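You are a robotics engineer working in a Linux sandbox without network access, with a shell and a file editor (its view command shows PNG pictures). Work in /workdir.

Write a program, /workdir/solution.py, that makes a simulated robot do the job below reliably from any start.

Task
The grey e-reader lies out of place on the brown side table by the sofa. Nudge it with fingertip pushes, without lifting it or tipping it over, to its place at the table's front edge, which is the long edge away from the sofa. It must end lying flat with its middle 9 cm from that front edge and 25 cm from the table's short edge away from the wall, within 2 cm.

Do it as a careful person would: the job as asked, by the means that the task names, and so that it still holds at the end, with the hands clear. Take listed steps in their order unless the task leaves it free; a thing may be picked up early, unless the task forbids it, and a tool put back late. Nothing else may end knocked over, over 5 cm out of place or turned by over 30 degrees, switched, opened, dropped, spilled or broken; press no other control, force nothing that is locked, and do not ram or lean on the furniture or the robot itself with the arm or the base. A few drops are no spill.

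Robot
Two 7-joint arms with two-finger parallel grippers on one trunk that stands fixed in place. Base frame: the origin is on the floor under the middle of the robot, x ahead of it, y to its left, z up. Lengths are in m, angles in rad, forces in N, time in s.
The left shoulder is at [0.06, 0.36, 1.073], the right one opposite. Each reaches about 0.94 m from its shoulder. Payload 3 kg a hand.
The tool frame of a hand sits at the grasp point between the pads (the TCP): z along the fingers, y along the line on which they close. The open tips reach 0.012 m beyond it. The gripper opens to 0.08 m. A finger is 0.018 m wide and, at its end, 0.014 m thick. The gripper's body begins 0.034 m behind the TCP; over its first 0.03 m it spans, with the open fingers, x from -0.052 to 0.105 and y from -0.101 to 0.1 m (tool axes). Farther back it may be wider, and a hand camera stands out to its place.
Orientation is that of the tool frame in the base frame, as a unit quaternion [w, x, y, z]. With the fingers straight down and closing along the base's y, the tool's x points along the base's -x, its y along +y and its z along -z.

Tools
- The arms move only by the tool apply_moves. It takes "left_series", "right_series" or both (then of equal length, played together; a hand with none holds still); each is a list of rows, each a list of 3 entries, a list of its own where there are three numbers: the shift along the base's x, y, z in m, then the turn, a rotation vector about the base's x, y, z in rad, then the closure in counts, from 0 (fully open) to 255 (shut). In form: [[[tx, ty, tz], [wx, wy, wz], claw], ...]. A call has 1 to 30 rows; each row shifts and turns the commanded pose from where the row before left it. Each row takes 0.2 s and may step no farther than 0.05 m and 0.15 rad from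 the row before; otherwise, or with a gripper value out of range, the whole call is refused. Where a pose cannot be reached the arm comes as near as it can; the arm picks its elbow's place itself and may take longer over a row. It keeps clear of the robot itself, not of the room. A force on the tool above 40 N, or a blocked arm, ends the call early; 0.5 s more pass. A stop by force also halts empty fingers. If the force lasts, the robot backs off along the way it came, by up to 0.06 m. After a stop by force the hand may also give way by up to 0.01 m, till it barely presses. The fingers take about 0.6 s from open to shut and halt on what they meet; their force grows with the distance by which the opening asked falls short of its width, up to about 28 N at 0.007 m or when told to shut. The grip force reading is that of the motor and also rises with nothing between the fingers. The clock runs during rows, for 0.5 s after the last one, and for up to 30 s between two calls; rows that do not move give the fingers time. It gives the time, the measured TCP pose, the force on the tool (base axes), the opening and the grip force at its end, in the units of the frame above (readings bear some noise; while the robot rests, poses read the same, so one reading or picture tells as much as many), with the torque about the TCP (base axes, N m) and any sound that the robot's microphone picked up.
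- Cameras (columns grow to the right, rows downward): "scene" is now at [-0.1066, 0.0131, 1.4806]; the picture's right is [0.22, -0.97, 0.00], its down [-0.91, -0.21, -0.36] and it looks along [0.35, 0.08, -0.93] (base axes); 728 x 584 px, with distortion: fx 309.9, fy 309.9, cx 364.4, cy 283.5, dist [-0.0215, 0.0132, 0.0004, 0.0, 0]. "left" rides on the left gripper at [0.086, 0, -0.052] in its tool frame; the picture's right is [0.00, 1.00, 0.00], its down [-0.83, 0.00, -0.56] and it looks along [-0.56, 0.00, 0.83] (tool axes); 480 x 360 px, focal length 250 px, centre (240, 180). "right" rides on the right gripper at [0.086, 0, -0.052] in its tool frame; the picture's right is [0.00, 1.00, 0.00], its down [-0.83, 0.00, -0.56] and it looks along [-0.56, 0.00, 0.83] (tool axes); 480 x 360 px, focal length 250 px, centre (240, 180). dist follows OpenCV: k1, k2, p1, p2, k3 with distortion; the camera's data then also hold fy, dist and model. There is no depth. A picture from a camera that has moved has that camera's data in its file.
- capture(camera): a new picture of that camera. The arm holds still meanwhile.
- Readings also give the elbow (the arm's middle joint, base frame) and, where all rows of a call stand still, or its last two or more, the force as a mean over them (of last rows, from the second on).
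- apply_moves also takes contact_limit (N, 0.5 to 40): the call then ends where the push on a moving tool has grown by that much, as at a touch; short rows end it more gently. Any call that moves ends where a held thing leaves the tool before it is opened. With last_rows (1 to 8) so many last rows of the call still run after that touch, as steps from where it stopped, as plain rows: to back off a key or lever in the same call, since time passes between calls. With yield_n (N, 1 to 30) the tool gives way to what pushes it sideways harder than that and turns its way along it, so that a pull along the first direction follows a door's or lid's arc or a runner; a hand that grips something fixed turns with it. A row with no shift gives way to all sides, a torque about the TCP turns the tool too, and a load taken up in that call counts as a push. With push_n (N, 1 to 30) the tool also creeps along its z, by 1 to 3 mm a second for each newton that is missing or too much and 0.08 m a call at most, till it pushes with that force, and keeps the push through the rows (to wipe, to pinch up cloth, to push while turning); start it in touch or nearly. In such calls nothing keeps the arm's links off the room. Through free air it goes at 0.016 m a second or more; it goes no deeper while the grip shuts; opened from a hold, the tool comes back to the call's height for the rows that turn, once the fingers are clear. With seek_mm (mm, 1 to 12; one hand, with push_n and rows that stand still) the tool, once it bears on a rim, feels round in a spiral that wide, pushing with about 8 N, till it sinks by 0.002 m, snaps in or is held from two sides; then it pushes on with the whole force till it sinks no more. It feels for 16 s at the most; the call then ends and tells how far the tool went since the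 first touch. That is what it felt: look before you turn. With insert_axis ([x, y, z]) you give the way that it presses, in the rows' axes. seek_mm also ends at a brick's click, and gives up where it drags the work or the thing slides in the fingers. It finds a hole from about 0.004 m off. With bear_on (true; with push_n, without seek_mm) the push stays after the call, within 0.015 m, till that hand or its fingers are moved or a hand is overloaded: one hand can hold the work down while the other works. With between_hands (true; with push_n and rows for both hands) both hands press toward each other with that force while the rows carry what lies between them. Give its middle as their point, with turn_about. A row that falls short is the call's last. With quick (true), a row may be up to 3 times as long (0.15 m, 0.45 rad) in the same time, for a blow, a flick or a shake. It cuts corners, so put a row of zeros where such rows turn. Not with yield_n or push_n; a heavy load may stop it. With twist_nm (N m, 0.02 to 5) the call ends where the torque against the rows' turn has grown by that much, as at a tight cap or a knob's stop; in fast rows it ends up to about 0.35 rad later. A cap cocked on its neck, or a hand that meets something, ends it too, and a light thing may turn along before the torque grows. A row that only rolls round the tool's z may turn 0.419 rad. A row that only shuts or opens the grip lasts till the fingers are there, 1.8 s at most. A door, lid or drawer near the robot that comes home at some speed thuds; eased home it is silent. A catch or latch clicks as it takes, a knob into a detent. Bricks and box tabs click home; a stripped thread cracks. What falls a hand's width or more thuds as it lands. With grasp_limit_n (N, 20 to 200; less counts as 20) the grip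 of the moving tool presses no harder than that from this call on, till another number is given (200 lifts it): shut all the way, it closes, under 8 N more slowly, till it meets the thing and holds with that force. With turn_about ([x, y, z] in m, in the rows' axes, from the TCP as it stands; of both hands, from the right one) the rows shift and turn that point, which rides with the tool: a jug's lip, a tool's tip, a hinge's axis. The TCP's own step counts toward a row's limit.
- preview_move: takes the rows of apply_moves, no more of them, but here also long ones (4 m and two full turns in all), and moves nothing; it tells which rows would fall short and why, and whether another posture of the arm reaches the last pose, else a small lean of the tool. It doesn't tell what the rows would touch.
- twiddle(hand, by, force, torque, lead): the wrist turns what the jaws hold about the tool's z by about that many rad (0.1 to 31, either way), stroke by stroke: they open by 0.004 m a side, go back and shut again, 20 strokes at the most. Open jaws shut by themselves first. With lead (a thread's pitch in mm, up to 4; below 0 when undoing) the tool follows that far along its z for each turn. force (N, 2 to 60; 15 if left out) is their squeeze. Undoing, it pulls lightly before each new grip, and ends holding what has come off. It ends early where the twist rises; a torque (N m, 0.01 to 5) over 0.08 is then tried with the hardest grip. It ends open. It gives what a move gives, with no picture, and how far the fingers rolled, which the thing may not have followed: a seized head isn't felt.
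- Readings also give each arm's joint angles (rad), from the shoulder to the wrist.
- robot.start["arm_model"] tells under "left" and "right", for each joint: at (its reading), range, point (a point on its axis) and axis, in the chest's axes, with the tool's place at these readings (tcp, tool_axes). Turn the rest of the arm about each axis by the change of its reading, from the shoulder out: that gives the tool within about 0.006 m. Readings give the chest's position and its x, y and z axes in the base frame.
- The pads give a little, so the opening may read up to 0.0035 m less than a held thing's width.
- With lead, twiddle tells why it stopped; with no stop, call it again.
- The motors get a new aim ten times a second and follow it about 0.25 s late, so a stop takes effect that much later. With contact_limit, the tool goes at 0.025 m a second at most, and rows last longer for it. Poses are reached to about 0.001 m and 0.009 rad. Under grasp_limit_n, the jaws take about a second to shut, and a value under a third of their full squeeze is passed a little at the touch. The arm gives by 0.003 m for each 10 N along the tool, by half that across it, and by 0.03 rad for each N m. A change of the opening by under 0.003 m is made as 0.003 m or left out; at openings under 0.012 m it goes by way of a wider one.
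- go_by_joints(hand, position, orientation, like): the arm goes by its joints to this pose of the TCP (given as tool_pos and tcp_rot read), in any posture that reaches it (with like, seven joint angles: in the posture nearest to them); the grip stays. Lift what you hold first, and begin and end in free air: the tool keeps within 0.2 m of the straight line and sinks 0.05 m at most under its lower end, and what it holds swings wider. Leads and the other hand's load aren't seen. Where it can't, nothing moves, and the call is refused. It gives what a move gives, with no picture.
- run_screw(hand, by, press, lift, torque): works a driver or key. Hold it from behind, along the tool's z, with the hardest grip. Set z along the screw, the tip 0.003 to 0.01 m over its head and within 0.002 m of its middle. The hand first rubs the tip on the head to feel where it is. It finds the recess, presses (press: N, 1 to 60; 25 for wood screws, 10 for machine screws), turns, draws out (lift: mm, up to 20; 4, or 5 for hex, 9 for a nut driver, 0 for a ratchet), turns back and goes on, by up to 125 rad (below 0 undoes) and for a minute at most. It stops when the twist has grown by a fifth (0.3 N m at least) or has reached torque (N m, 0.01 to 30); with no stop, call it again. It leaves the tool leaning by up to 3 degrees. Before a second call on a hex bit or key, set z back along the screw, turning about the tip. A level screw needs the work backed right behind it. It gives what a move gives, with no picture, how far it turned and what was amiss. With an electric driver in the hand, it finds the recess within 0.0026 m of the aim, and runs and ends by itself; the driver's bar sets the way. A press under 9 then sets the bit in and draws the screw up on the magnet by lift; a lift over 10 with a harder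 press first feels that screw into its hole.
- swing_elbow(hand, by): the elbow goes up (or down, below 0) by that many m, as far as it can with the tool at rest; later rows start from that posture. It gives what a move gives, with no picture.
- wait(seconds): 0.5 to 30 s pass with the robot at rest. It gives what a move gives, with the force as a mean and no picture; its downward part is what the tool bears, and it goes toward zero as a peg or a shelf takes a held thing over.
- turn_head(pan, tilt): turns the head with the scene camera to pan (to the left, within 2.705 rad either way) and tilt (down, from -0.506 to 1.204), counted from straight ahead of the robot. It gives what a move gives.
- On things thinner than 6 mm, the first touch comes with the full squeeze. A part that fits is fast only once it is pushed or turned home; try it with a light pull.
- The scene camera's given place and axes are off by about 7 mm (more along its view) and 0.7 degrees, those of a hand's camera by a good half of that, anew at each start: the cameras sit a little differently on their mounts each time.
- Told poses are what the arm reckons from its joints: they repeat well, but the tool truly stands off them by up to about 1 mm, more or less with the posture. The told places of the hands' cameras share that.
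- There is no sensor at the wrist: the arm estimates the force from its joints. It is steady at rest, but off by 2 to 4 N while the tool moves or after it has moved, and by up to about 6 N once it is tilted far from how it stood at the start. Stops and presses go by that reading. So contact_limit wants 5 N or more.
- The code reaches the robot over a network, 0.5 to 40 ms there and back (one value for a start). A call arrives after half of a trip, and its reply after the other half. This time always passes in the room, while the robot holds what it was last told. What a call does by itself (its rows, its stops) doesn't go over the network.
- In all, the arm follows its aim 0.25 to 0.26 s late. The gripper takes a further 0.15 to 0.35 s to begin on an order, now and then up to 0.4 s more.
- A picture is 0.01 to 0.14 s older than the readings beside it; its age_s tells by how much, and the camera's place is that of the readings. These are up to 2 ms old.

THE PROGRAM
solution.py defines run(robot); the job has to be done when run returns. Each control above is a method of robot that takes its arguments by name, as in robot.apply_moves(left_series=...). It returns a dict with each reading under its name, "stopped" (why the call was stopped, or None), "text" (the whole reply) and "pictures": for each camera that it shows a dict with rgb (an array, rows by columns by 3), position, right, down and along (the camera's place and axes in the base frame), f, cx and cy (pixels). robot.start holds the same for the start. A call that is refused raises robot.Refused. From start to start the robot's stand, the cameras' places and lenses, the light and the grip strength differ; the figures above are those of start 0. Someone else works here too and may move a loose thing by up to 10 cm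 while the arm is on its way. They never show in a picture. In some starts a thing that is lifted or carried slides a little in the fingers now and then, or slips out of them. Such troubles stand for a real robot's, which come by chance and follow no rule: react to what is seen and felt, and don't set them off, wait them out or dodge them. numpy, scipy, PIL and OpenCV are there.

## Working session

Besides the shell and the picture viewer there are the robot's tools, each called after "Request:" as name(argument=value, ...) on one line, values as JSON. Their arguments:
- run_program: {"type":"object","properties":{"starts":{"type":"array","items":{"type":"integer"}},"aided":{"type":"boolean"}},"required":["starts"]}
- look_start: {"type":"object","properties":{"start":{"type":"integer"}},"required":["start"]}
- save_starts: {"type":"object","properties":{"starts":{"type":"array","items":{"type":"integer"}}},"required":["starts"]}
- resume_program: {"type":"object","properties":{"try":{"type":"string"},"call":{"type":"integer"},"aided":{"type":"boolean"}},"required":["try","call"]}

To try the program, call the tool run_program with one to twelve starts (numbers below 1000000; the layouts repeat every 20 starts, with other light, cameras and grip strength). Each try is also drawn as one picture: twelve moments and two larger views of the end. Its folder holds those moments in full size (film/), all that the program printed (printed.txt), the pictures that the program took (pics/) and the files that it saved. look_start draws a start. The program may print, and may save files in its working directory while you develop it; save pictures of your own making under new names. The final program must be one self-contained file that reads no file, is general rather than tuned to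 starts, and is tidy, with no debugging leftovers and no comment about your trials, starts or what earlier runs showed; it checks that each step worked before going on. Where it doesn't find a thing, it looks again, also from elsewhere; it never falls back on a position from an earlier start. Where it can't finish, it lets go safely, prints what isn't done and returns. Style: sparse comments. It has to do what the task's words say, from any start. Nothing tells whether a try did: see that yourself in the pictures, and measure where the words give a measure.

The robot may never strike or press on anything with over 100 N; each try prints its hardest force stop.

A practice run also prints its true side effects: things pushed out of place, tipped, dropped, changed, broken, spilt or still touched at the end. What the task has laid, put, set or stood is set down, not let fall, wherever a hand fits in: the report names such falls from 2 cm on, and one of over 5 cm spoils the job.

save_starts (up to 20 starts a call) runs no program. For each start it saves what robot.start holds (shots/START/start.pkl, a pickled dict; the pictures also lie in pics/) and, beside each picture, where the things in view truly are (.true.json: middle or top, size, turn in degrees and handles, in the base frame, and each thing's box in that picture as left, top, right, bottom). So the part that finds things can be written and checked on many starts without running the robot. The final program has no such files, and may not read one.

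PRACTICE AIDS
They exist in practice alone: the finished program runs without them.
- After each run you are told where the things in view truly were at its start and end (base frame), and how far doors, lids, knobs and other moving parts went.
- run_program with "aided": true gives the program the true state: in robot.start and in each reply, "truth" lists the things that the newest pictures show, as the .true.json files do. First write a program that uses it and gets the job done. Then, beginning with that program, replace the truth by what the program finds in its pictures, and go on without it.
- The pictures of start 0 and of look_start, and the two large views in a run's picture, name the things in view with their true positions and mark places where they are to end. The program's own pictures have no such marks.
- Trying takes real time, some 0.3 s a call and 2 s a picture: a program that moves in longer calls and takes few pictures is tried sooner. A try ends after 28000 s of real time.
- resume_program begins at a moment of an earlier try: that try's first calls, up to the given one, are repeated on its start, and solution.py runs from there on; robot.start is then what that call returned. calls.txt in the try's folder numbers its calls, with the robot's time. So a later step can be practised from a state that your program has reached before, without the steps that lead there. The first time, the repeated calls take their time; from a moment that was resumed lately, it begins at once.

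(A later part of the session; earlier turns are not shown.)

```bash
cd /workdir && wc -l solution.py && cat solution.py
```

```text
578 solution.py
"""Nudge the e-reader to its place on the side table with pushes of the shut fingertips."""
from collections import namedtuple
from itertools import product

import cv2
import numpy as np
from scipy.optimize import least_squares
from scipy.sparse import csr_matrix
from scipy.sparse.csgraph import dijkstra
from scipy.spatial import cKDTree
from scipy.spatial.transform import Rotation

PLACE = np.array([0.25, 0.09])  # from the short edge away from the wall, from the front edge
TOLERANCE = 0.02
CLOSE_ENOUGH = 0.006
MAX_ROUNDS = 16

READER_HALF = np.array([0.0625, 0.05])
READER_THICK = 0.009

# The hand, in the tool frame.
TIP_LENGTH = 0.012
TIP_HALF = np.array([0.009, 0.014])
TIP_EDGE = np.array([0.0075, 0.0, 0.0105])  # the end of the shut fingers that the camera sees
BODY = np.array([[x, side * y, -0.034] for x, y in ((-0.052, 0.015), (-0.022, 0.1), (0.022, 0.1), (0.105, 0.03))
                 for side in (-1, 1)])
CAMERA = np.array([0.086, 0.0, -0.052])

# The arms.
SIDE = {"left": 1, "right": -1}
SHOULDER = {hand: np.array([0.06, 0.36 * side, 1.073]) for hand, side in SIDE.items()}
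ARM_LENGTH = 0.719  # shoulder to wrist
WRIST_OFFSET = 0.088
WRIST_TO_TIP = 0.219
ROLL_SPAN = np.radians(145)

# Heights of the fingertips over the table, and the sizes of a push.
SURVEY_HEIGHT = 0.36
TRAVEL_HEIGHT = 0.15
HOVER_HEIGHT = 0.018
PUSH_HEIGHT = 0.003
RUN_UP = 0.012
BACK_OFF = 0.006
LONGEST_PUSH = 0.11

# A level rectangle: middle (x, y), direction of its first axis, half sizes, height of its top.
Box = namedtuple("Box", "middle angle half z")
# The tool's attitude: fingers down, turned by yaw, then tipped by a level rotation vector.
Attitude = namedtuple("Attitude", "yaw lean")
# A way to push: the arm, the direction of the push and the tool's turn from it in quarter turns, its lean in degrees.
Style = namedtuple("Style", "hand side turn lean")
Push = namedtuple("Push", "style attitude shift")


class Trouble(Exception):
    pass


def axes(angle):
    c, s = np.cos(angle), np.sin(angle)
    return np.array([[c, s], [-s, c]])


def at_height(xy, z):
    xy = np.asarray(xy, float)
    return np.concatenate([xy, np.broadcast_to(z, xy.shape[:-1])[..., None]], axis=-1)


def wrap(angle, period=2 * np.pi):
    return (angle + period / 2) % period - period / 2


def square_grid(middle, angle, span, cell):
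    ticks = np.arange(-round(span / cell), round(span / cell) + 1) * cell
    return middle + np.stack(np.meshgrid(ticks, ticks, indexing="ij"), axis=-1) @ axes(angle)


# ---------------------------------------------------------------- seeing

class View:
    """A picture as colour maps, with its camera. Pixels that the fingers hide are NaN."""

    def __init__(self, picture):
        self.position = np.array(picture["position"], float)
        self.axes = np.array([picture[key] for key in ("right", "down", "along")], float)
        self.focal = np.array([picture["f"], picture.get("fy", picture["f"])])
        self.centre = np.array([picture["cx"], picture["cy"]]) - 0.5
        self.dist = picture.get("dist")
        logs = np.log(cv2.GaussianBlur(picture["rgb"].astype(np.float32), (0, 0), 0.7) + 8)
        self.blue = logs[..., 2]
        self.brown = logs[..., 0] - logs[..., 2]
        self.grey = logs[..., 2] - 0.75 * logs[..., 0]

    def sample(self, image, xy, z):
        local = (at_height(xy, z) - self.position) @ self.axes.T
        x, y = np.moveaxis(local[..., :2] / np.maximum(local[..., 2:], 0.001), -1, 0)
        if self.dist is not None:
            k1, k2, p1, p2, k3 = self.dist
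            r2 = x * x + y * y
            gain = 1 + r2 * (k1 + r2 * (k2 + r2 * k3))
            x, y = (x * gain + 2 * p1 * x * y + p2 * (r2 + 2 * x * x),
                    y * gain + 2 * p2 * x * y + p1 * (r2 + 2 * y * y))
        pixels = np.clip(self.centre + self.focal * np.stack([x, y], axis=-1), -1e4, 1e4)
        return cv2.remap(image, pixels.astype(np.float32), None, cv2.INTER_LINEAR, borderValue=np.nan)

    def slide(self, xy, z, new_z):
        """Where the lines of sight through xy at height z meet the height new_z."""
        eye = self.position
        return eye[:2] + (xy - eye[:2]) * np.asarray((eye[2] - new_z) / (eye[2] - z))[..., None]

    def find_fingertips(self):
        """Match, pixel and half width of the shut fingers' end: two light strips with dark pads between."""
        left, top = int(self.centre[0]) - 95, int(self.centre[1]) + 30
        area = np.ascontiguousarray(self.blue[top:top + 115, left:left + 190])
        rows, columns = np.mgrid[-8:28, -48:49]
        across = np.abs(columns) / (1 + 0.0031 * rows)
        matches = []
        for half in np.arange(28, 45, 0.25):
            inside = np.minimum(np.minimum(half - across, across - 0.62 * half), rows)
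            strips = np.clip(0.5 + inside / 2, 0, 1).astype(np.float32)
            _, score, _, (u, v) = cv2.minMaxLoc(cv2.matchTemplate(area, strips, cv2.TM_CCOEFF_NORMED))
            matches.append((score, (left + u + 48, top + v + 8), half))
        return max(matches)

    def hide_fingers(self, pixel, half):
        outline = np.array([[-1.2, -0.15], [1.2, -0.15], [1.45, 0.85], [4.5, 4.5], [-4.5, 4.5], [-1.45, 0.85]])
        hidden = cv2.fillPoly(np.zeros(self.blue.shape, np.uint8), [np.int32(pixel + half * outline)], 1)
        self.brown[hidden > 0] = self.grey[hidden > 0] = np.nan


def edge_points(view, image, box, depth, search):
    """Points near each side of the box where the image falls off outward, with their side and height."""
    offsets = np.linspace(-search, search, 41)
    span = int(np.clip(round(0.08 / search), 2, 6))
    points, sides, heights = [], [], []
    for side in range(4):
        normal, along = axes(box.angle + side * np.pi / 2)
        foot = box.middle + normal * box.half[side % 2]
        # A side that faces the camera is outlined by its lower edge.
        z = box.z - depth * ((view.position[:2] - foot) @ normal > 0)
        line = foot + np.linspace(-0.88, 0.88, 24)[:, None] * along * box.half[1 - side % 2]
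        profiles = view.sample(image, line[:, None] + offsets[:, None] * normal, z)
        fall = cv2.blur(np.nan_to_num(profiles[:, :-2 * span] - profiles[:, 2 * span:]), (span | 1, 1))
        peak = fall.argmax(axis=1)
        found = (fall.max(axis=1) > 0.15) & (peak > 0) & (peak < fall.shape[1] - 1)
        points += list((line + offsets[peak + span, None] * normal)[found])
        sides += [side] * found.sum()
        heights += [z] * found.sum()
    return np.reshape(points, (-1, 2)), np.array(sides, int), np.array(heights)


def fit_box(view, image, box, depth, searches, free=None):
    """Fit the box's place, and its "half" or "z" if free. Also gives the share of each side that was found."""
    for search in searches:
        points, sides, heights = edge_points(view, image, box, depth, search)
        if len(points) < 12:
            return box, np.zeros(4)

        def changed(x):
            return Box(box.middle + x[:2], box.angle + x[2], box.half + x[3:5] * (free == "half"),
                       box.z + x[5] * (free == "z"))

        def misfit(x):
            new = changed(x)
            turn = new.angle + sides * np.pi / 2
            arm = view.slide(points, heights, heights + new.z - box.z) - new.middle
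            return np.append(arm[:, 0] * np.cos(turn) + arm[:, 1] * np.sin(turn) - new.half[sides % 2], 0.01 * x)

        fit = least_squares(misfit, np.zeros(6), loss="cauchy", f_scale=search / 8)
        box = changed(fit.x)
    return box, np.bincount(sides[np.abs(fit.fun[:-6]) < 0.003], minlength=4) / 24


def match_reader(view, middle, span, z, cell=0.004):
    """The rectangle of the e-reader's size whose weakest side stands out best against brown."""
    matches = []
    for angle in np.radians(np.arange(0, 180, 6)):
        grid = square_grid(middle, angle, span, cell)
        brown = view.sample(view.brown, grid, z)
        seen, brown = np.isfinite(brown).astype(np.float32), np.nan_to_num(brown)
        contrasts = []
        for axis in (0, 1):
            length = int(1.8 * READER_HALF[1 - axis] / cell) | 1
            size = (length, 1) if axis == 0 else (1, length)
            share = cv2.blur(seen, size)
            band = np.where(share > 0.4, cv2.blur(brown, size) / np.maximum(share, 0.4), np.nan)
            inner, outer = (round((READER_HALF[axis] + step) / cell) for step in (-0.009, 0.009))
            contrasts += [np.roll(band, way * outer, axis) - np.roll(band, way * inner, axis) for way in (-1, 1)]
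        score = np.nan_to_num(np.min(contrasts, axis=0))
        matches.append((score.max(), Box(grid.reshape(-1, 2)[score.argmax()], angle, READER_HALF, z)))
    return max(matches, key=lambda match: match[0])


def find_reader(view, middle, span, heights, free=None):
    """The e-reader within span of middle, at about one of these heights, or None."""
    matches = [match_reader(view, middle, span, z) for z in heights]
    for score, rough in sorted(matches, key=lambda match: -match[0]):
        reader, found = fit_box(view, view.grey, rough, READER_THICK, (0.02, 0.012, 0.008), free)
        if score > 0.15 and found.min() > 0.25 and found.mean() > 0.65:
            return reader
    return None


class Table:
    """The table's top. Its coordinates run from the free corner toward the wall and toward the sofa."""

    def __init__(self, box):
        order = np.argsort(-box.half)
        ways = axes(box.angle)[order]
        # The robot stands on the open floor, so the edges away from wall and sofa are those that face it.
        self.axes = ways * np.sign(ways @ box.middle)[:, None]
        self.size = 2 * box.half[order]
        self.corner = box.middle - self.size / 2 @ self.axes

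    def point(self, coordinates):
        return self.corner + np.asarray(coordinates) @ self.axes

    def coordinates(self, xy):
        return (xy - self.corner) @ self.axes.T


def find_table(view, reader):
    """The brown top that the e-reader lies on, or None. Its outline is true if the camera is over it."""
    z = reader.z - READER_THICK
    grid = square_grid(reader.middle, 0.0, 0.7, 0.003)
    brown = np.nan_to_num(view.sample(view.brown, grid, z), nan=-1.0)
    near = np.linalg.norm(grid - reader.middle, axis=-1) < 0.12
    for slack in (0.25, 0.17, 0.33):
        wood = (brown > np.percentile(brown[near], 80) - slack).astype(np.uint8)
        wood = cv2.morphologyEx(wood, cv2.MORPH_OPEN, np.ones((7, 7), np.uint8))
        _, labels = cv2.connectedComponents(wood)
        top = labels == np.bincount(labels[near], wood[near]).argmax()
        middle, size, degrees = cv2.minAreaRect(grid[top].astype(np.float32))
        rough = Box(np.array(middle), np.radians(degrees), np.array(size) / 2, z)
        box, found = fit_box(view, view.brown, rough, 0.0, (0.04, 0.015, 0.01), "half")
        if found.min() >= 0.15 and found.mean() > 0.5 and box.half.max() > max(1.1 * box.half.min(), PLACE[0] / 2):
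            return Table(box)
    return None


# ---------------------------------------------------------------- planning

def rotation(attitude):
    return Rotation.from_rotvec([*attitude.lean, 0.0]) * Rotation.from_euler("yz", [np.pi, attitude.yaw])


def bearing(hand, xy):
    dx, dy = xy[:2] - SHOULDER[hand][:2]
    return np.arctan2(dy, dx)


def wrist_yaw(hand, xy, yaw):
    """The yaw as the wrist reaches it, and how far that is from the middle of its range."""
    middle = bearing(hand, xy) - SIDE[hand] * np.pi / 4
    return middle + wrap(yaw - middle), abs(wrap(yaw - middle))


def spare_reach(hand, tips, tool):
    x, y, z = np.moveaxis((SHOULDER[hand] - tips) @ tool.as_matrix(), -1, 0)
    return ARM_LENGTH - np.hypot(np.hypot(x, y) - WRIST_OFFSET, z + WRIST_TO_TIP)


def tip_height(tool):
    """How high the middle of the fingers' end is when its lowest corner just clears the table."""
    return PUSH_HEIGHT + np.abs(tool.as_matrix()[2, :2]) @ TIP_HALF


def attitude_for(style, reader):
    """The tool's attitude for this style, or None if the wrist, the table or the thin edge rule it out."""
    heading = reader.angle + style.side * np.pi / 2
    yaw, roll = wrist_yaw(style.hand, reader.middle, heading + style.turn * np.pi / 2)
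    attitude = Attitude(yaw, -np.radians(style.lean) * axes(bearing(style.hand, reader.middle))[1])
    tool = rotation(attitude)
    leading_edge = at_height(axes(-style.turn * np.pi / 2)[0] * TIP_HALF * [-1, 1], 0.0)
    lowest_body = tool.apply(BODY - [0, 0, TIP_LENGTH])[:, 2].min()
    fits = (roll < ROLL_SPAN and tip_height(tool) + lowest_body > READER_THICK + 0.012
            and tip_height(tool) + tool.apply(leading_edge)[2] < READER_THICK - 0.001)
    return attitude if fits else None


def stroke(reader, style, shift):
    """The fingertips' way for a shift: start, touch, end and release, from the e-reader's middle."""
    normal, along = axes(reader.angle + style.side * np.pi / 2)
    depth, width = np.roll(READER_HALF, style.side)
    # The line of the push goes through the e-reader's middle, so that it doesn't turn.
    aside = np.clip(-0.9 * depth * (shift @ along) / (shift @ normal), 0.016 - width, width - 0.016)
    touch = np.multiply.outer(aside, along) - (depth + TIP_HALF[style.turn % 2]) * normal
    return np.array([touch - RUN_UP * normal, touch, touch + shift, touch + shift - BACK_OFF * normal])


def push_costs(table, reader, style, attitude, starts, shifts):
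    """What each push costs in this style; infinite where it is out of reach or too near sofa or wall."""
    normal, along = axes(reader.angle + style.side * np.pi / 2)
    ahead, aside = shifts @ normal, np.abs(shifts @ along)
    # A finger's back carries the edge along at a slant; the fingers' narrow sides slip more.
    slant = 0.7 if style.turn % 2 else 0.25
    usable = (ahead > 0.003) & (aside <= np.minimum(slant * ahead + 0.003, ahead))
    tool = rotation(attitude)
    tips = starts[usable] + stroke(reader, style, shifts[usable])
    reach = spare_reach(style.hand, at_height(tips, reader.z - READER_THICK + tip_height(tool)), tool).min(axis=0)
    extent = (tool.apply(BODY - [0, 0, TIP_LENGTH])[:, :2] @ table.axes.T).max(axis=0)
    room = (table.size - extent - table.coordinates(tips)).min(axis=(0, 2))
    cost = (1 + 2 * ahead + 8 * aside ** 2 / np.maximum(ahead, 0.003) / slant)[usable]
    cost += 0.02 * style.lean + 0.1 * abs(attitude.yaw) + 0.1 * (style.turn % 2 == 0)
    cost += 25 * np.maximum(0.025 - reach, 0) + 25 * np.maximum(0.015 - room, 0)
    costs = np.full(len(shifts), np.inf)
    costs[usable] = np.where((reach > 0.004) & (room > -0.005), cost, np.inf)
    return costs


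def plan_push(table, reader, hand, failed):
    """The first push of the cheapest chain of straight pushes to the place, or None."""
    goal = table.point(PLACE)
    grid = square_grid(reader.middle, reader.angle, 0.4, 0.01).reshape(-1, 2)
    inside = table.coordinates(grid)
    detour = np.linalg.norm(grid - reader.middle, axis=1) + np.linalg.norm(grid - goal, axis=1)
    keep = (np.minimum(inside, table.size - inside).min(axis=1) > 0.07) & (detour < detour.min() + 0.09)
    stops = np.vstack([reader.middle, goal, grid[keep]])
    pairs = cKDTree(stops).query_pairs(LONGEST_PUSH, output_type="ndarray")
    source, target = np.vstack([pairs, pairs[:, ::-1]]).T
    shifts = stops[target] - stops[source]

    best, choice, options = np.full(len(shifts), np.inf), np.zeros(len(shifts), int), []
    for style in map(Style._make, product(SIDE, range(4), range(4), (0, 10, 20))):
        attitude = attitude_for(style, reader)
        if attitude is None:
            continue
        costs = push_costs(table, reader, style, attitude, stops[source], shifts)
        costs[source == 0] += np.inf if style in failed else 0.2 * (style.hand != hand)
        choice[costs < best] = len(options)
        best = np.minimum(best, costs)
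        options.append((style, attitude))

    possible = np.isfinite(best)
    backward = csr_matrix((best[possible], (target[possible], source[possible])), shape=(len(stops),) * 2)
    total, onward = dijkstra(backward, indices=1, return_predecessors=True)
    if not np.isfinite(total[0]):
        return None
    first = np.flatnonzero((source == 0) & (target == onward[0]))[0]
    return Push(*options[choice[first]], shifts[first])


# ---------------------------------------------------------------- acting

UPRIGHT = Attitude(0.0, np.zeros(2))
LOOKING_DOWN = Attitude(0.0, np.array([0.0, 0.35]))


class Arms:
    """Moves the shut fingertips and takes pictures. One hand works at a time while the other is parked."""

    def __init__(self, robot):
        self.robot = robot
        self.reading = robot.start
        self.working = None
        self.mounts = {}

    def pose(self, hand):
        w, x, y, z = self.reading[hand + "_tcp_rot"]
        return np.array(self.reading[hand + "_tool_pos"]), Rotation.from_quat([x, y, z, w])

    def tip(self, hand):
        position, tool = self.pose(hand)
        return position + tool.apply([0, 0, TIP_LENGTH])

    def attitude(self, hand):
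        position, tool = self.pose(hand)
        w, x, y, z = np.roll((tool * rotation(UPRIGHT).inv()).as_quat(), 1)
        yaw = wrist_yaw(hand, position, 2 * np.arctan2(z, w))[0]
        return Attitude(yaw, (tool * rotation(Attitude(yaw, np.zeros(2))).inv()).as_rotvec()[:2])

    def move(self, hand, tip, attitude, step=0.035, contact_limit=None):
        """Go straight there; tells whether the fingertips arrived unhindered."""
        position, tool = self.pose(hand)
        now = self.attitude(hand)
        shift = tip - rotation(attitude).apply([0, 0, TIP_LENGTH]) - position
        turn = np.hypot(attitude.yaw - now.yaw, np.linalg.norm(attitude.lean - now.lean))
        count = int(max(np.linalg.norm(shift) / step, turn / 0.13)) + 1
        rows = []
        for part in np.arange(1, count + 1) / count:
            onward = rotation(Attitude(*(a + part * (b - a) for a, b in zip(now, attitude))))
            rows.append([(shift / count).tolist(), (onward * tool.inv()).as_rotvec().tolist(), 255])
            tool = onward
        guard = {"contact_limit": contact_limit} if contact_limit else {}
        for first in range(0, count, 30):
            self.reading = self.robot.apply_moves(**{hand + "_series": rows[first:first + 30]}, **guard)
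            if self.reading["stopped"]:
                return False
        return np.linalg.norm(self.tip(hand) - tip) < 0.006

    def can_follow(self, hand, tips):
        rows = [[shift.tolist(), [0, 0, 0], 255] for shift in np.diff([self.tip(hand), *tips], axis=0)]
        return "fall short" not in self.robot.preview_move(**{hand + "_series": rows})["text"]

    def rise(self, hand, z):
        tip = self.tip(hand)
        if tip[2] < z - 0.01:
            self.move(hand, at_height(tip[:2], z), self.attitude(hand))
        if self.tip(hand)[2] < z - 0.03:
            raise Trouble(f"the {hand} hand could not be raised")

    def park(self, hand):
        spot = SHOULDER[hand] + [0.36, 0.02 * SIDE[hand], -0.16]
        self.rise(hand, spot[2] - 0.08)
        if not any(self.move(hand, spot, UPRIGHT) for _ in range(2)):
            raise Trouble(f"the {hand} hand could not be drawn back")

    def travel(self, hand, tip, attitude):
        if self.working not in (None, hand):
            self.park(self.working)
        self.working = hand
        return self.move(hand, tip, attitude)

    def head_view(self):
        return View(self.robot.capture(camera="scene")["pictures"]["scene"])

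    def hand_view(self, hand):
        """The hand camera's view, its place corrected by where it sees the fingertips; None if it doesn't."""
        view = View(self.robot.capture(camera=hand)["pictures"][hand])
        position, tool = self.pose(hand)
        if hand not in self.mounts:
            score, pixel, half = view.find_fingertips()
            if score < 0.7:
                return None
            sight = np.append((pixel - view.centre) / view.focal, 1) @ view.axes * view.focal[0] * TIP_HALF[1] / half
            self.mounts[hand] = (TIP_EDGE - tool.inv().apply(view.position + sight - position), pixel, half)
        correction, pixel, half = self.mounts[hand]
        view.position += tool.apply(correction)
        view.hide_fingers(pixel, half)
        return view


class Job:
    def __init__(self, robot):
        self.robot = robot
        self.arms = Arms(robot)
        self.reader = None
        self.table = None
        self.z = None  # of the table's top

    def spot_reader(self):
        """Find the e-reader roughly with the head camera."""
        for pan, tilt in ((0.0, 1.0), (0.4, 0.9), (-0.4, 0.9), (0.0, 0.7), (0.9, 1.0), (-0.9, 1.0)):
            self.robot.turn_head(pan=pan, tilt=tilt)
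            reader = find_reader(self.arms.head_view(), 0.6 * axes(pan)[0], 0.5, np.arange(0.35, 0.8, 0.07), "z")
            if reader is not None:
                return reader
        raise Trouble("the e-reader was not found")

    def views(self, spots, height, attitude):
        """Views with the camera over each spot in turn, by whichever hands reach there."""
        tool = rotation(attitude)
        for spot in spots:
            tip = at_height(spot - tool.apply(CAMERA - [0, 0, TIP_LENGTH])[:2], self.z + height)
            reach = {hand: spare_reach(hand, tip, tool) for hand in SIDE}
            for hand in sorted(SIDE, key=lambda hand: (hand != self.arms.working, -reach[hand])):
                if reach[hand] > 0.005 and self.arms.travel(hand, tip, attitude):
                    view = self.arms.hand_view(hand)
                    if view is not None:
                        yield view

    def survey(self, spots, free=None):
        """Measure the e-reader and the table's edges in one picture from above."""
        for view in self.views(spots, SURVEY_HEIGHT, LOOKING_DOWN):
            heights = self.z + READER_THICK + np.array([0.0, -0.04, 0.04] if free else [0.0])
            reader = find_reader(view, self.reader.middle, 0.35, heights, free)
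            table = None if reader is None else find_table(view, reader)
            if table is not None:
                self.reader, self.table, self.z = reader, table, reader.z - READER_THICK
                return True
        return False

    def gauge_height(self):
        """The table's height, from how large the e-reader looks from near by."""
        spots = self.reader.middle + [[-0.095, 0.0], [-0.12, 0.04], [-0.12, -0.04], [-0.17, 0.0]]
        for view in self.views(spots, TRAVEL_HEIGHT, UPRIGHT):
            reader = find_reader(view, self.reader.middle, 0.25, [self.reader.z], "z")
            if reader is not None and abs(reader.z - self.reader.z) < 0.025:
                self.reader, self.z = reader, reader.z - READER_THICK
                return True
        return False

    def find_scene(self):
        for _ in range(3):
            self.reader = self.spot_reader()
            self.z = self.reader.z - READER_THICK
            spots = self.reader.middle + [[-0.08, 0.01], [-0.13, 0.0], [-0.05, 0.06], [-0.05, -0.06]]
            if self.survey(spots, "z") and self.gauge_height():
                return
            for hand in SIDE:
                self.arms.park(hand)
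        raise Trouble("the e-reader and the table could not be measured")

    def measure(self):
        """How far the e-reader is from its place."""
        for _ in range(2):
            if self.survey(self.table.point([[0.09, 0.09], [0.06, 0.06], [0.06, 0.17], [0.17, 0.06], [0.15, 0.15]])):
                return np.linalg.norm(self.table.coordinates(self.reader.middle) - PLACE)
            self.arms.park(self.arms.working)
            self.find_scene()
        raise Trouble("the e-reader and the table's edges could not be seen together")

    def confirm(self, style, reader):
        """The e-reader as seen from just before it, or None if it is not where it was."""
        view = self.arms.hand_view(style.hand)
        if view is None:
            return None
        seen, found = fit_box(view, view.grey, reader, READER_THICK, (0.015, 0.008, 0.008))
        pushed, left, _, right = np.roll(found, -(style.side + 2))
        unmoved = np.linalg.norm(seen.middle - reader.middle) < 0.01 and abs(seen.angle - reader.angle) < 0.1
        return seen if unmoved and pushed > 0.25 and max(left, right) > 0.2 else None

    def nudge(self, push):
        """Make one push. Gives "pushed", "moved" if the e-reader was not in its spot, or "hindered"."""
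        style, attitude, shift = push
        arms, hand, reader = self.arms, style.hand, self.reader
        low = self.z + tip_height(rotation(attitude))
        way = reader.middle + stroke(reader, style, shift)
        if not (arms.travel(hand, at_height(way[0], self.z + TRAVEL_HEIGHT), attitude)
                and arms.can_follow(hand, at_height(way, low))
                and (hand in arms.mounts or arms.hand_view(hand) is not None)):
            return "hindered"
        for z, step in ((low + HOVER_HEIGHT, 0.005), (low, 0.0008)):
            arrived = arms.move(hand, at_height(way[0], z), attitude, step, contact_limit=8)
            reader = self.confirm(style, reader)
            if reader is None:
                return "moved"
            if not arrived:
                return "hindered"
            way = reader.middle + stroke(reader, style, shift)
        arrived = all(arms.move(hand, tip, attitude, 0.005, contact_limit=12) for tip in at_height(way[1:3], low))
        arms.move(hand, arms.tip(hand) + at_height(way[3] - way[2], 0.001), attitude, 0.005, contact_limit=12)
        return "pushed" if arrived else "hindered"

    def clear_hand(self):
        if self.arms.working is not None:
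            self.arms.rise(self.arms.working, self.z + TRAVEL_HEIGHT)

    def work(self):
        """Push until the e-reader is in place; gives the distance that is left."""
        for hand in SIDE:
            self.arms.park(hand)
        self.find_scene()
        error, failed = self.measure(), set()
        for _ in range(MAX_ROUNDS):
            if error < CLOSE_ENOUGH:
                break
            before = self.reader
            push = plan_push(self.table, before, self.arms.working, failed)
            if push is None:
                print("No push is left that the arms can make.")
                break
            outcome = self.nudge(push)
            self.clear_hand()
            error = self.measure()
            moved = np.linalg.norm(self.reader.middle - before.middle)
            print(f"{push.style} {np.degrees(push.attitude.yaw):.0f} {push.shift.round(4)} {(self.reader.middle - before.middle).round(4)} {outcome}, {100 * error:.1f} cm to go", self.reader.middle.round(4), round(self.z, 4), self.table.point(PLACE).round(4), self.table.size.round(3), self.arms.reading['clock'])
            if moved > min(0.01, 0.5 * np.linalg.norm(push.shift)):
                failed.clear()
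            else:
                failed.add(push.style)
        return error


def run(robot):
    job = Job(robot)
    try:
        error = job.work()
    except (Trouble, robot.Refused) as trouble:
        print(f"Not done: the e-reader is not known to be in its place, as {trouble}.")
        try:
            job.clear_hand()
        except (Trouble, robot.Refused) as trouble:
            print(f"The hand is not clear of the table: {trouble}.")
        return
    from_short, from_front = 100 * job.table.coordinates(job.reader.middle)
    print(f"{'Done' if error < TOLERANCE else 'Not done'}: the e-reader's middle is {from_front:.1f} cm "
          f"from the front edge and {from_short:.1f} cm from the short edge.")
```

```bash
cd /workdir && ls -la . dev runs start0 start0/pics | head -120; cat dev/common.py; cat dev/cover.py
```

```text
.:
total 56
drwxr-xr-x  7 agent agent  4096 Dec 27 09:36 .
drwxr-xr-x 22 root  root   4096 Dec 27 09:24 ..
drwxr-xr-x  2 agent agent  4096 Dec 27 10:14 dev
drwxr-xr-x  2 agent agent  4096 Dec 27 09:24 pics
drwxr-xr-x 19 agent agent  4096 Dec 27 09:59 runs
drwxr-xr-x 22 agent agent  4096 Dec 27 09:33 shots
-rw-r--r--  1 agent agent 27681 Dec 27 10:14 solution.py
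drwxr-xr-x  3 agent agent  4096 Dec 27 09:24 start0

dev:
total 11632
drwxr-xr-x 2 agent agent    4096 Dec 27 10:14 .
drwxr-xr-x 7 agent agent    4096 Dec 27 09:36 ..
-rw-r--r-- 1 agent agent     871 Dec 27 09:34 common.py
-rw-r--r-- 1 agent agent    1369 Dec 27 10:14 cover.py
-rw-r--r-- 1 agent agent     393 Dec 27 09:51 g.py
-rw-r--r-- 1 agent agent 2120831 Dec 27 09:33 m0.png
-rw-r--r-- 1 agent agent 2206992 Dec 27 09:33 m1.png
-rw-r--r-- 1 agent agent 2141155 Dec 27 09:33 m2.png
-rw-r--r-- 1 agent agent  734654 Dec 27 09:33 m3.png
-rw-r--r-- 1 agent agent 2045302 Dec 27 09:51 t.png
-rw-r--r-- 1 agent agent    1076 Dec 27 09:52 t1.py
-rw-r--r-- 1 agent agent 2613958 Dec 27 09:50 t2.png
-rw-r--r-- 1 agent agent    2223 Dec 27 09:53 t2.py
-rw-r--r-- 1 agent agent    8122 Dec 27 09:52 vision.py

runs:
total 76
drwxr-xr-x 19 agent agent 4096 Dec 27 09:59 .
drwxr-xr-x  7 agent agent 4096 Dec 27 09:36 ..
drwxr-xr-x  3 agent agent 4096 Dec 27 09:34 002_start2
drwxr-xr-x  4 agent agent 4096 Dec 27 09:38 003_start0
drwxr-xr-x  4 agent agent 4096 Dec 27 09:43 004_start1
drwxr-xr-x  4 agent agent 4096 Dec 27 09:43 004_start10
drwxr-xr-x  4 agent agent 4096 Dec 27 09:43 004_start11
drwxr-xr-x  4 agent agent 4096 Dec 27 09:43 004_start12
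drwxr-xr-x  4 agent agent 4096 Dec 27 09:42 004_start2
drwxr-xr-x  4 agent agent 4096 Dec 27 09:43 004_start3
drwxr-xr-x  4 agent agent 4096 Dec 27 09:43 004_start4
drwxr-xr-x  4 agent agent 4096 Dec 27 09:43 004_start5
drwxr-xr-x  4 agent agent 4096 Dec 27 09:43 004_start6
drwxr-xr-x  4 agent agent 4096 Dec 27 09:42 004_start7
drwxr-xr-x  4 agent agent 4096 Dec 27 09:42 004_start8
drwxr-xr-x  4 agent agent 4096 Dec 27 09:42 004_start9
drwxr-xr-x  3 agent agent 4096 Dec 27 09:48 005_start9
drwxr-xr-x  4 agent agent 4096 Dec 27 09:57 006_start3
drwxr-xr-x  4 agent agent 4096 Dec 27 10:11 007_start0

start0:
total 12
drwxr-xr-x 3 agent agent 4096 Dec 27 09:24 .
drwxr-xr-x 7 agent agent 4096 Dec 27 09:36 ..
drwxr-xr-x 2 agent agent 4096 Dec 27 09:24 pics

start0/pics:
total 1096
drwxr-xr-x 2 agent agent   4096 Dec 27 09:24 .
drwxr-xr-x 3 agent agent   4096 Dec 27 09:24 ..
-rw-r--r-- 1 agent agent    194 Jan  1  1970 000_left.json
-rw-r--r-- 1 agent agent 230104 Jan  1  1970 000_left.png
-rw-r--r-- 1 agent agent    196 Jan  1  1970 000_right.json
-rw-r--r-- 1 agent agent 287229 Jan  1  1970 000_right.png
-rw-r--r-- 1 agent agent    273 Jan  1  1970 000_scene.json
-rw-r--r-- 1 agent agent 574601 Jan  1  1970 000_scene.png
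import pickle,numpy as np,json,cv2
def project(p,P):
    d=np.asarray(P,float)-p['position']
    z=d@p['along']; x=d@p['right']/z; y=d@p['down']/z
    if p.get('dist') is not None:
        k1,k2,p1,p2,k3=p['dist'];r2=x*x+y*y
        g=1+k1*r2+k2*r2*r2+k3*r2**3
        x,y=x*g+2*p1*x*y+p2*(r2+2*x*x),y*g+p1*(r2+2*y*y)+2*p2*x*y
    u=p['cx']+p['f']*x; v=p['cy']+p.get('fy',p['f'])*y
    return np.where(z>0.01,u,-1e4),np.where(z>0.01,v,-1e4)
def top(p,z,x0=0.25,x1=1.1,y0=-0.45,y1=0.4,res=0.0015):
    X,Y=np.meshgrid(np.arange(x1,x0,-res),np.arange(y1,y0,-res),indexing='ij')
    u,v=project(p,np.stack([X,Y,X*0+z],-1))
    return cv2.remap(p['rgb'],u.astype('f4'),v.astype('f4'),cv2.INTER_CUBIC)
def load(i): return pickle.load(open(f'/workdir/shots/{i}/start.pkl','rb'))
def truth(i): return json.load(open(f'/workdir/shots/{i}/pics/000_scene.true.json'))['things'][0]
import sys,time; sys.path.insert(0,'/workdir')
import numpy as np, solution as S
from multiprocessing import Pool
a=np.array([1,1])/2**.5;b=np.array([1,-1])/2**.5
ST={0:(0.58,-0.085),1:(0.651,-0.014),2:(0.615,0.021),3:(0.615,-0.049)}
def sim(arg):
    k,ang,r=arg
    c0=np.array(ST[k]); O=c0+[0.041,0.154]-0.25*a-0.09*b
    T=S.Table(S.Box(O+0.271*a+0.188*b,np.pi/4,np.array([0.271,0.188]),0.55))
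    c=c0+r*np.array([np.cos(np.radians(ang)),np.sin(np.radians(ang))]); hand='right'; out=[]; t=time.time()
    co=T.coordinates(c)
    for i in range(12):
        if np.linalg.norm(c-T.point(S.PLACE))<0.006: return f'{arg} {co.round(2)} ok {len(out)} '+' '.join(out)+' %.1fs'%((time.time()-t)/max(1,len(out)))
        R=S.Box(c,np.radians(-20),S.READER_HALF,0.559)
        p=S.plan_push(T,R,hand,set())
        if p is None: break
        n,tt=S.axes(R.angle+p.style.side*np.pi/2)
        c=c+p.shift-0.15*(p.shift@tt)*tt; hand=p.style.hand
        out.append('%s%d/y%d/l%d(%d,%d)'%(hand[0],p.style.side,np.degrees(p.attitude.yaw).round(),p.style.lean,1000*p.shift@n,1000*p.shift@tt))
    return f'{arg} {co.round(2)} FAIL {np.linalg.norm(c-T.point(S.PLACE)):.3f} '+' '.join(out)
if __name__=='__main__':
    args=[(k,0,0) for k in ST]+[(k,ang,0.1) for k in ST for ang in range(-120,180,20)]
    with Pool(2) as P:
        for l in P.imap(sim,args): print(l,flush=True)
```

Request:
run_program(starts=[0])

```text
start 0: the program ran to its end; ended at 62 s after 36 calls; force stops 0; side effects: none; picture: runs/008_start0/film.png
truly, at the start (base frame, m): e-reader middle [0.58, -0.085, 0.554], turned -110.0 degrees
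truly, at the end (base frame, m): e-reader middle [0.62, 0.071, 0.554], turned -108.0 degrees
Style(hand='right', side=3, turn=3, lean=0) -19 [0.0232 0.0978] [0.0223 0.0989] pushed, 5.7 cm to go [0.6054 0.0156] 0.5509 [0.6215 0.0706] [0.547 0.378] 40.0
Style(hand='right', side=3, turn=3, lean=0) -18 [0.0161 0.055 ] [0.0157 0.0569] pushed, 0.3 cm to go [0.6211 0.0726] 0.5509 [0.6222 0.0702] [0.546 0.378] 61.7
Done: the e-reader's middle is 8.8 cm from the front edge and 25.1 cm from the short edge.
```

View /workdir/runs/008_start0/film.png

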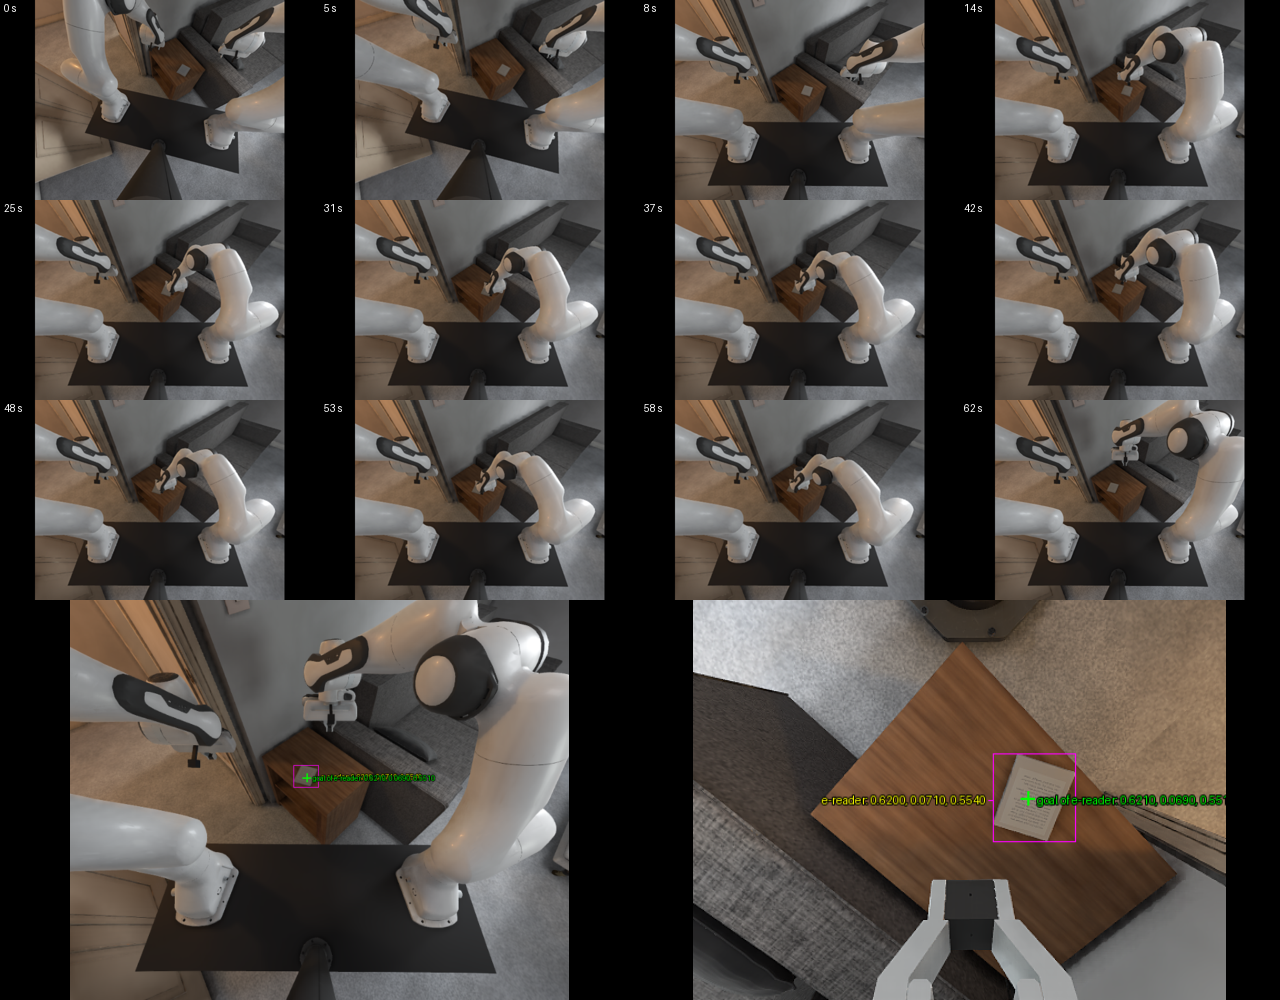

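```bash
cd /workdir && cat runs/008_start0/calls.txt | cut -c1-200; ls runs/008_start0/pics | head -80
```

```text
1 1.7 s apply_moves
2 3.8 s apply_moves
3 5.0 s apply_moves
4 6.6 s apply_moves
5 7.8 s turn_head
6 7.8 s capture
7 12.0 s apply_moves
8 12.0 s capture
9 14.3 s apply_moves
10 14.3 s capture
11 16.5 s apply_moves
12 16.5 s capture
13 19.2 s apply_moves
14 19.2 s preview_move
15 24.9 s apply_moves
16 24.9 s capture
17 29.9 s apply_moves
18 29.9 s capture
19 31.1 s apply_moves
20 35.8 s apply_moves
21 36.8 s apply_moves
22 38.3 s apply_moves
23 40.0 s apply_moves
24 40.0 s capture
25 42.1 s apply_moves
26 42.1 s preview_move
27 48.0 s apply_moves
28 48.0 s capture
29 53.2 s apply_moves
30 53.2 s capture
31 54.4 s apply_moves
32 57.3 s apply_moves
33 58.2 s apply_moves
34 59.8 s apply_moves
35 61.7 s apply_moves
36 61.7 s capture
000_left.json
000_left.png
000_right.json
000_right.png
000_scene.json
000_scene.png
007_scene.json
007_scene.png
009_right.json
009_right.png
012_right.json
012_right.png
014_right.json
014_right.png
019_right.json
019_right.png
021_right.json
021_right.png
029_right.json
029_right.png
035_right.json
035_right.png
038_right.json
038_right.png
045_right.json
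045_right.png
```

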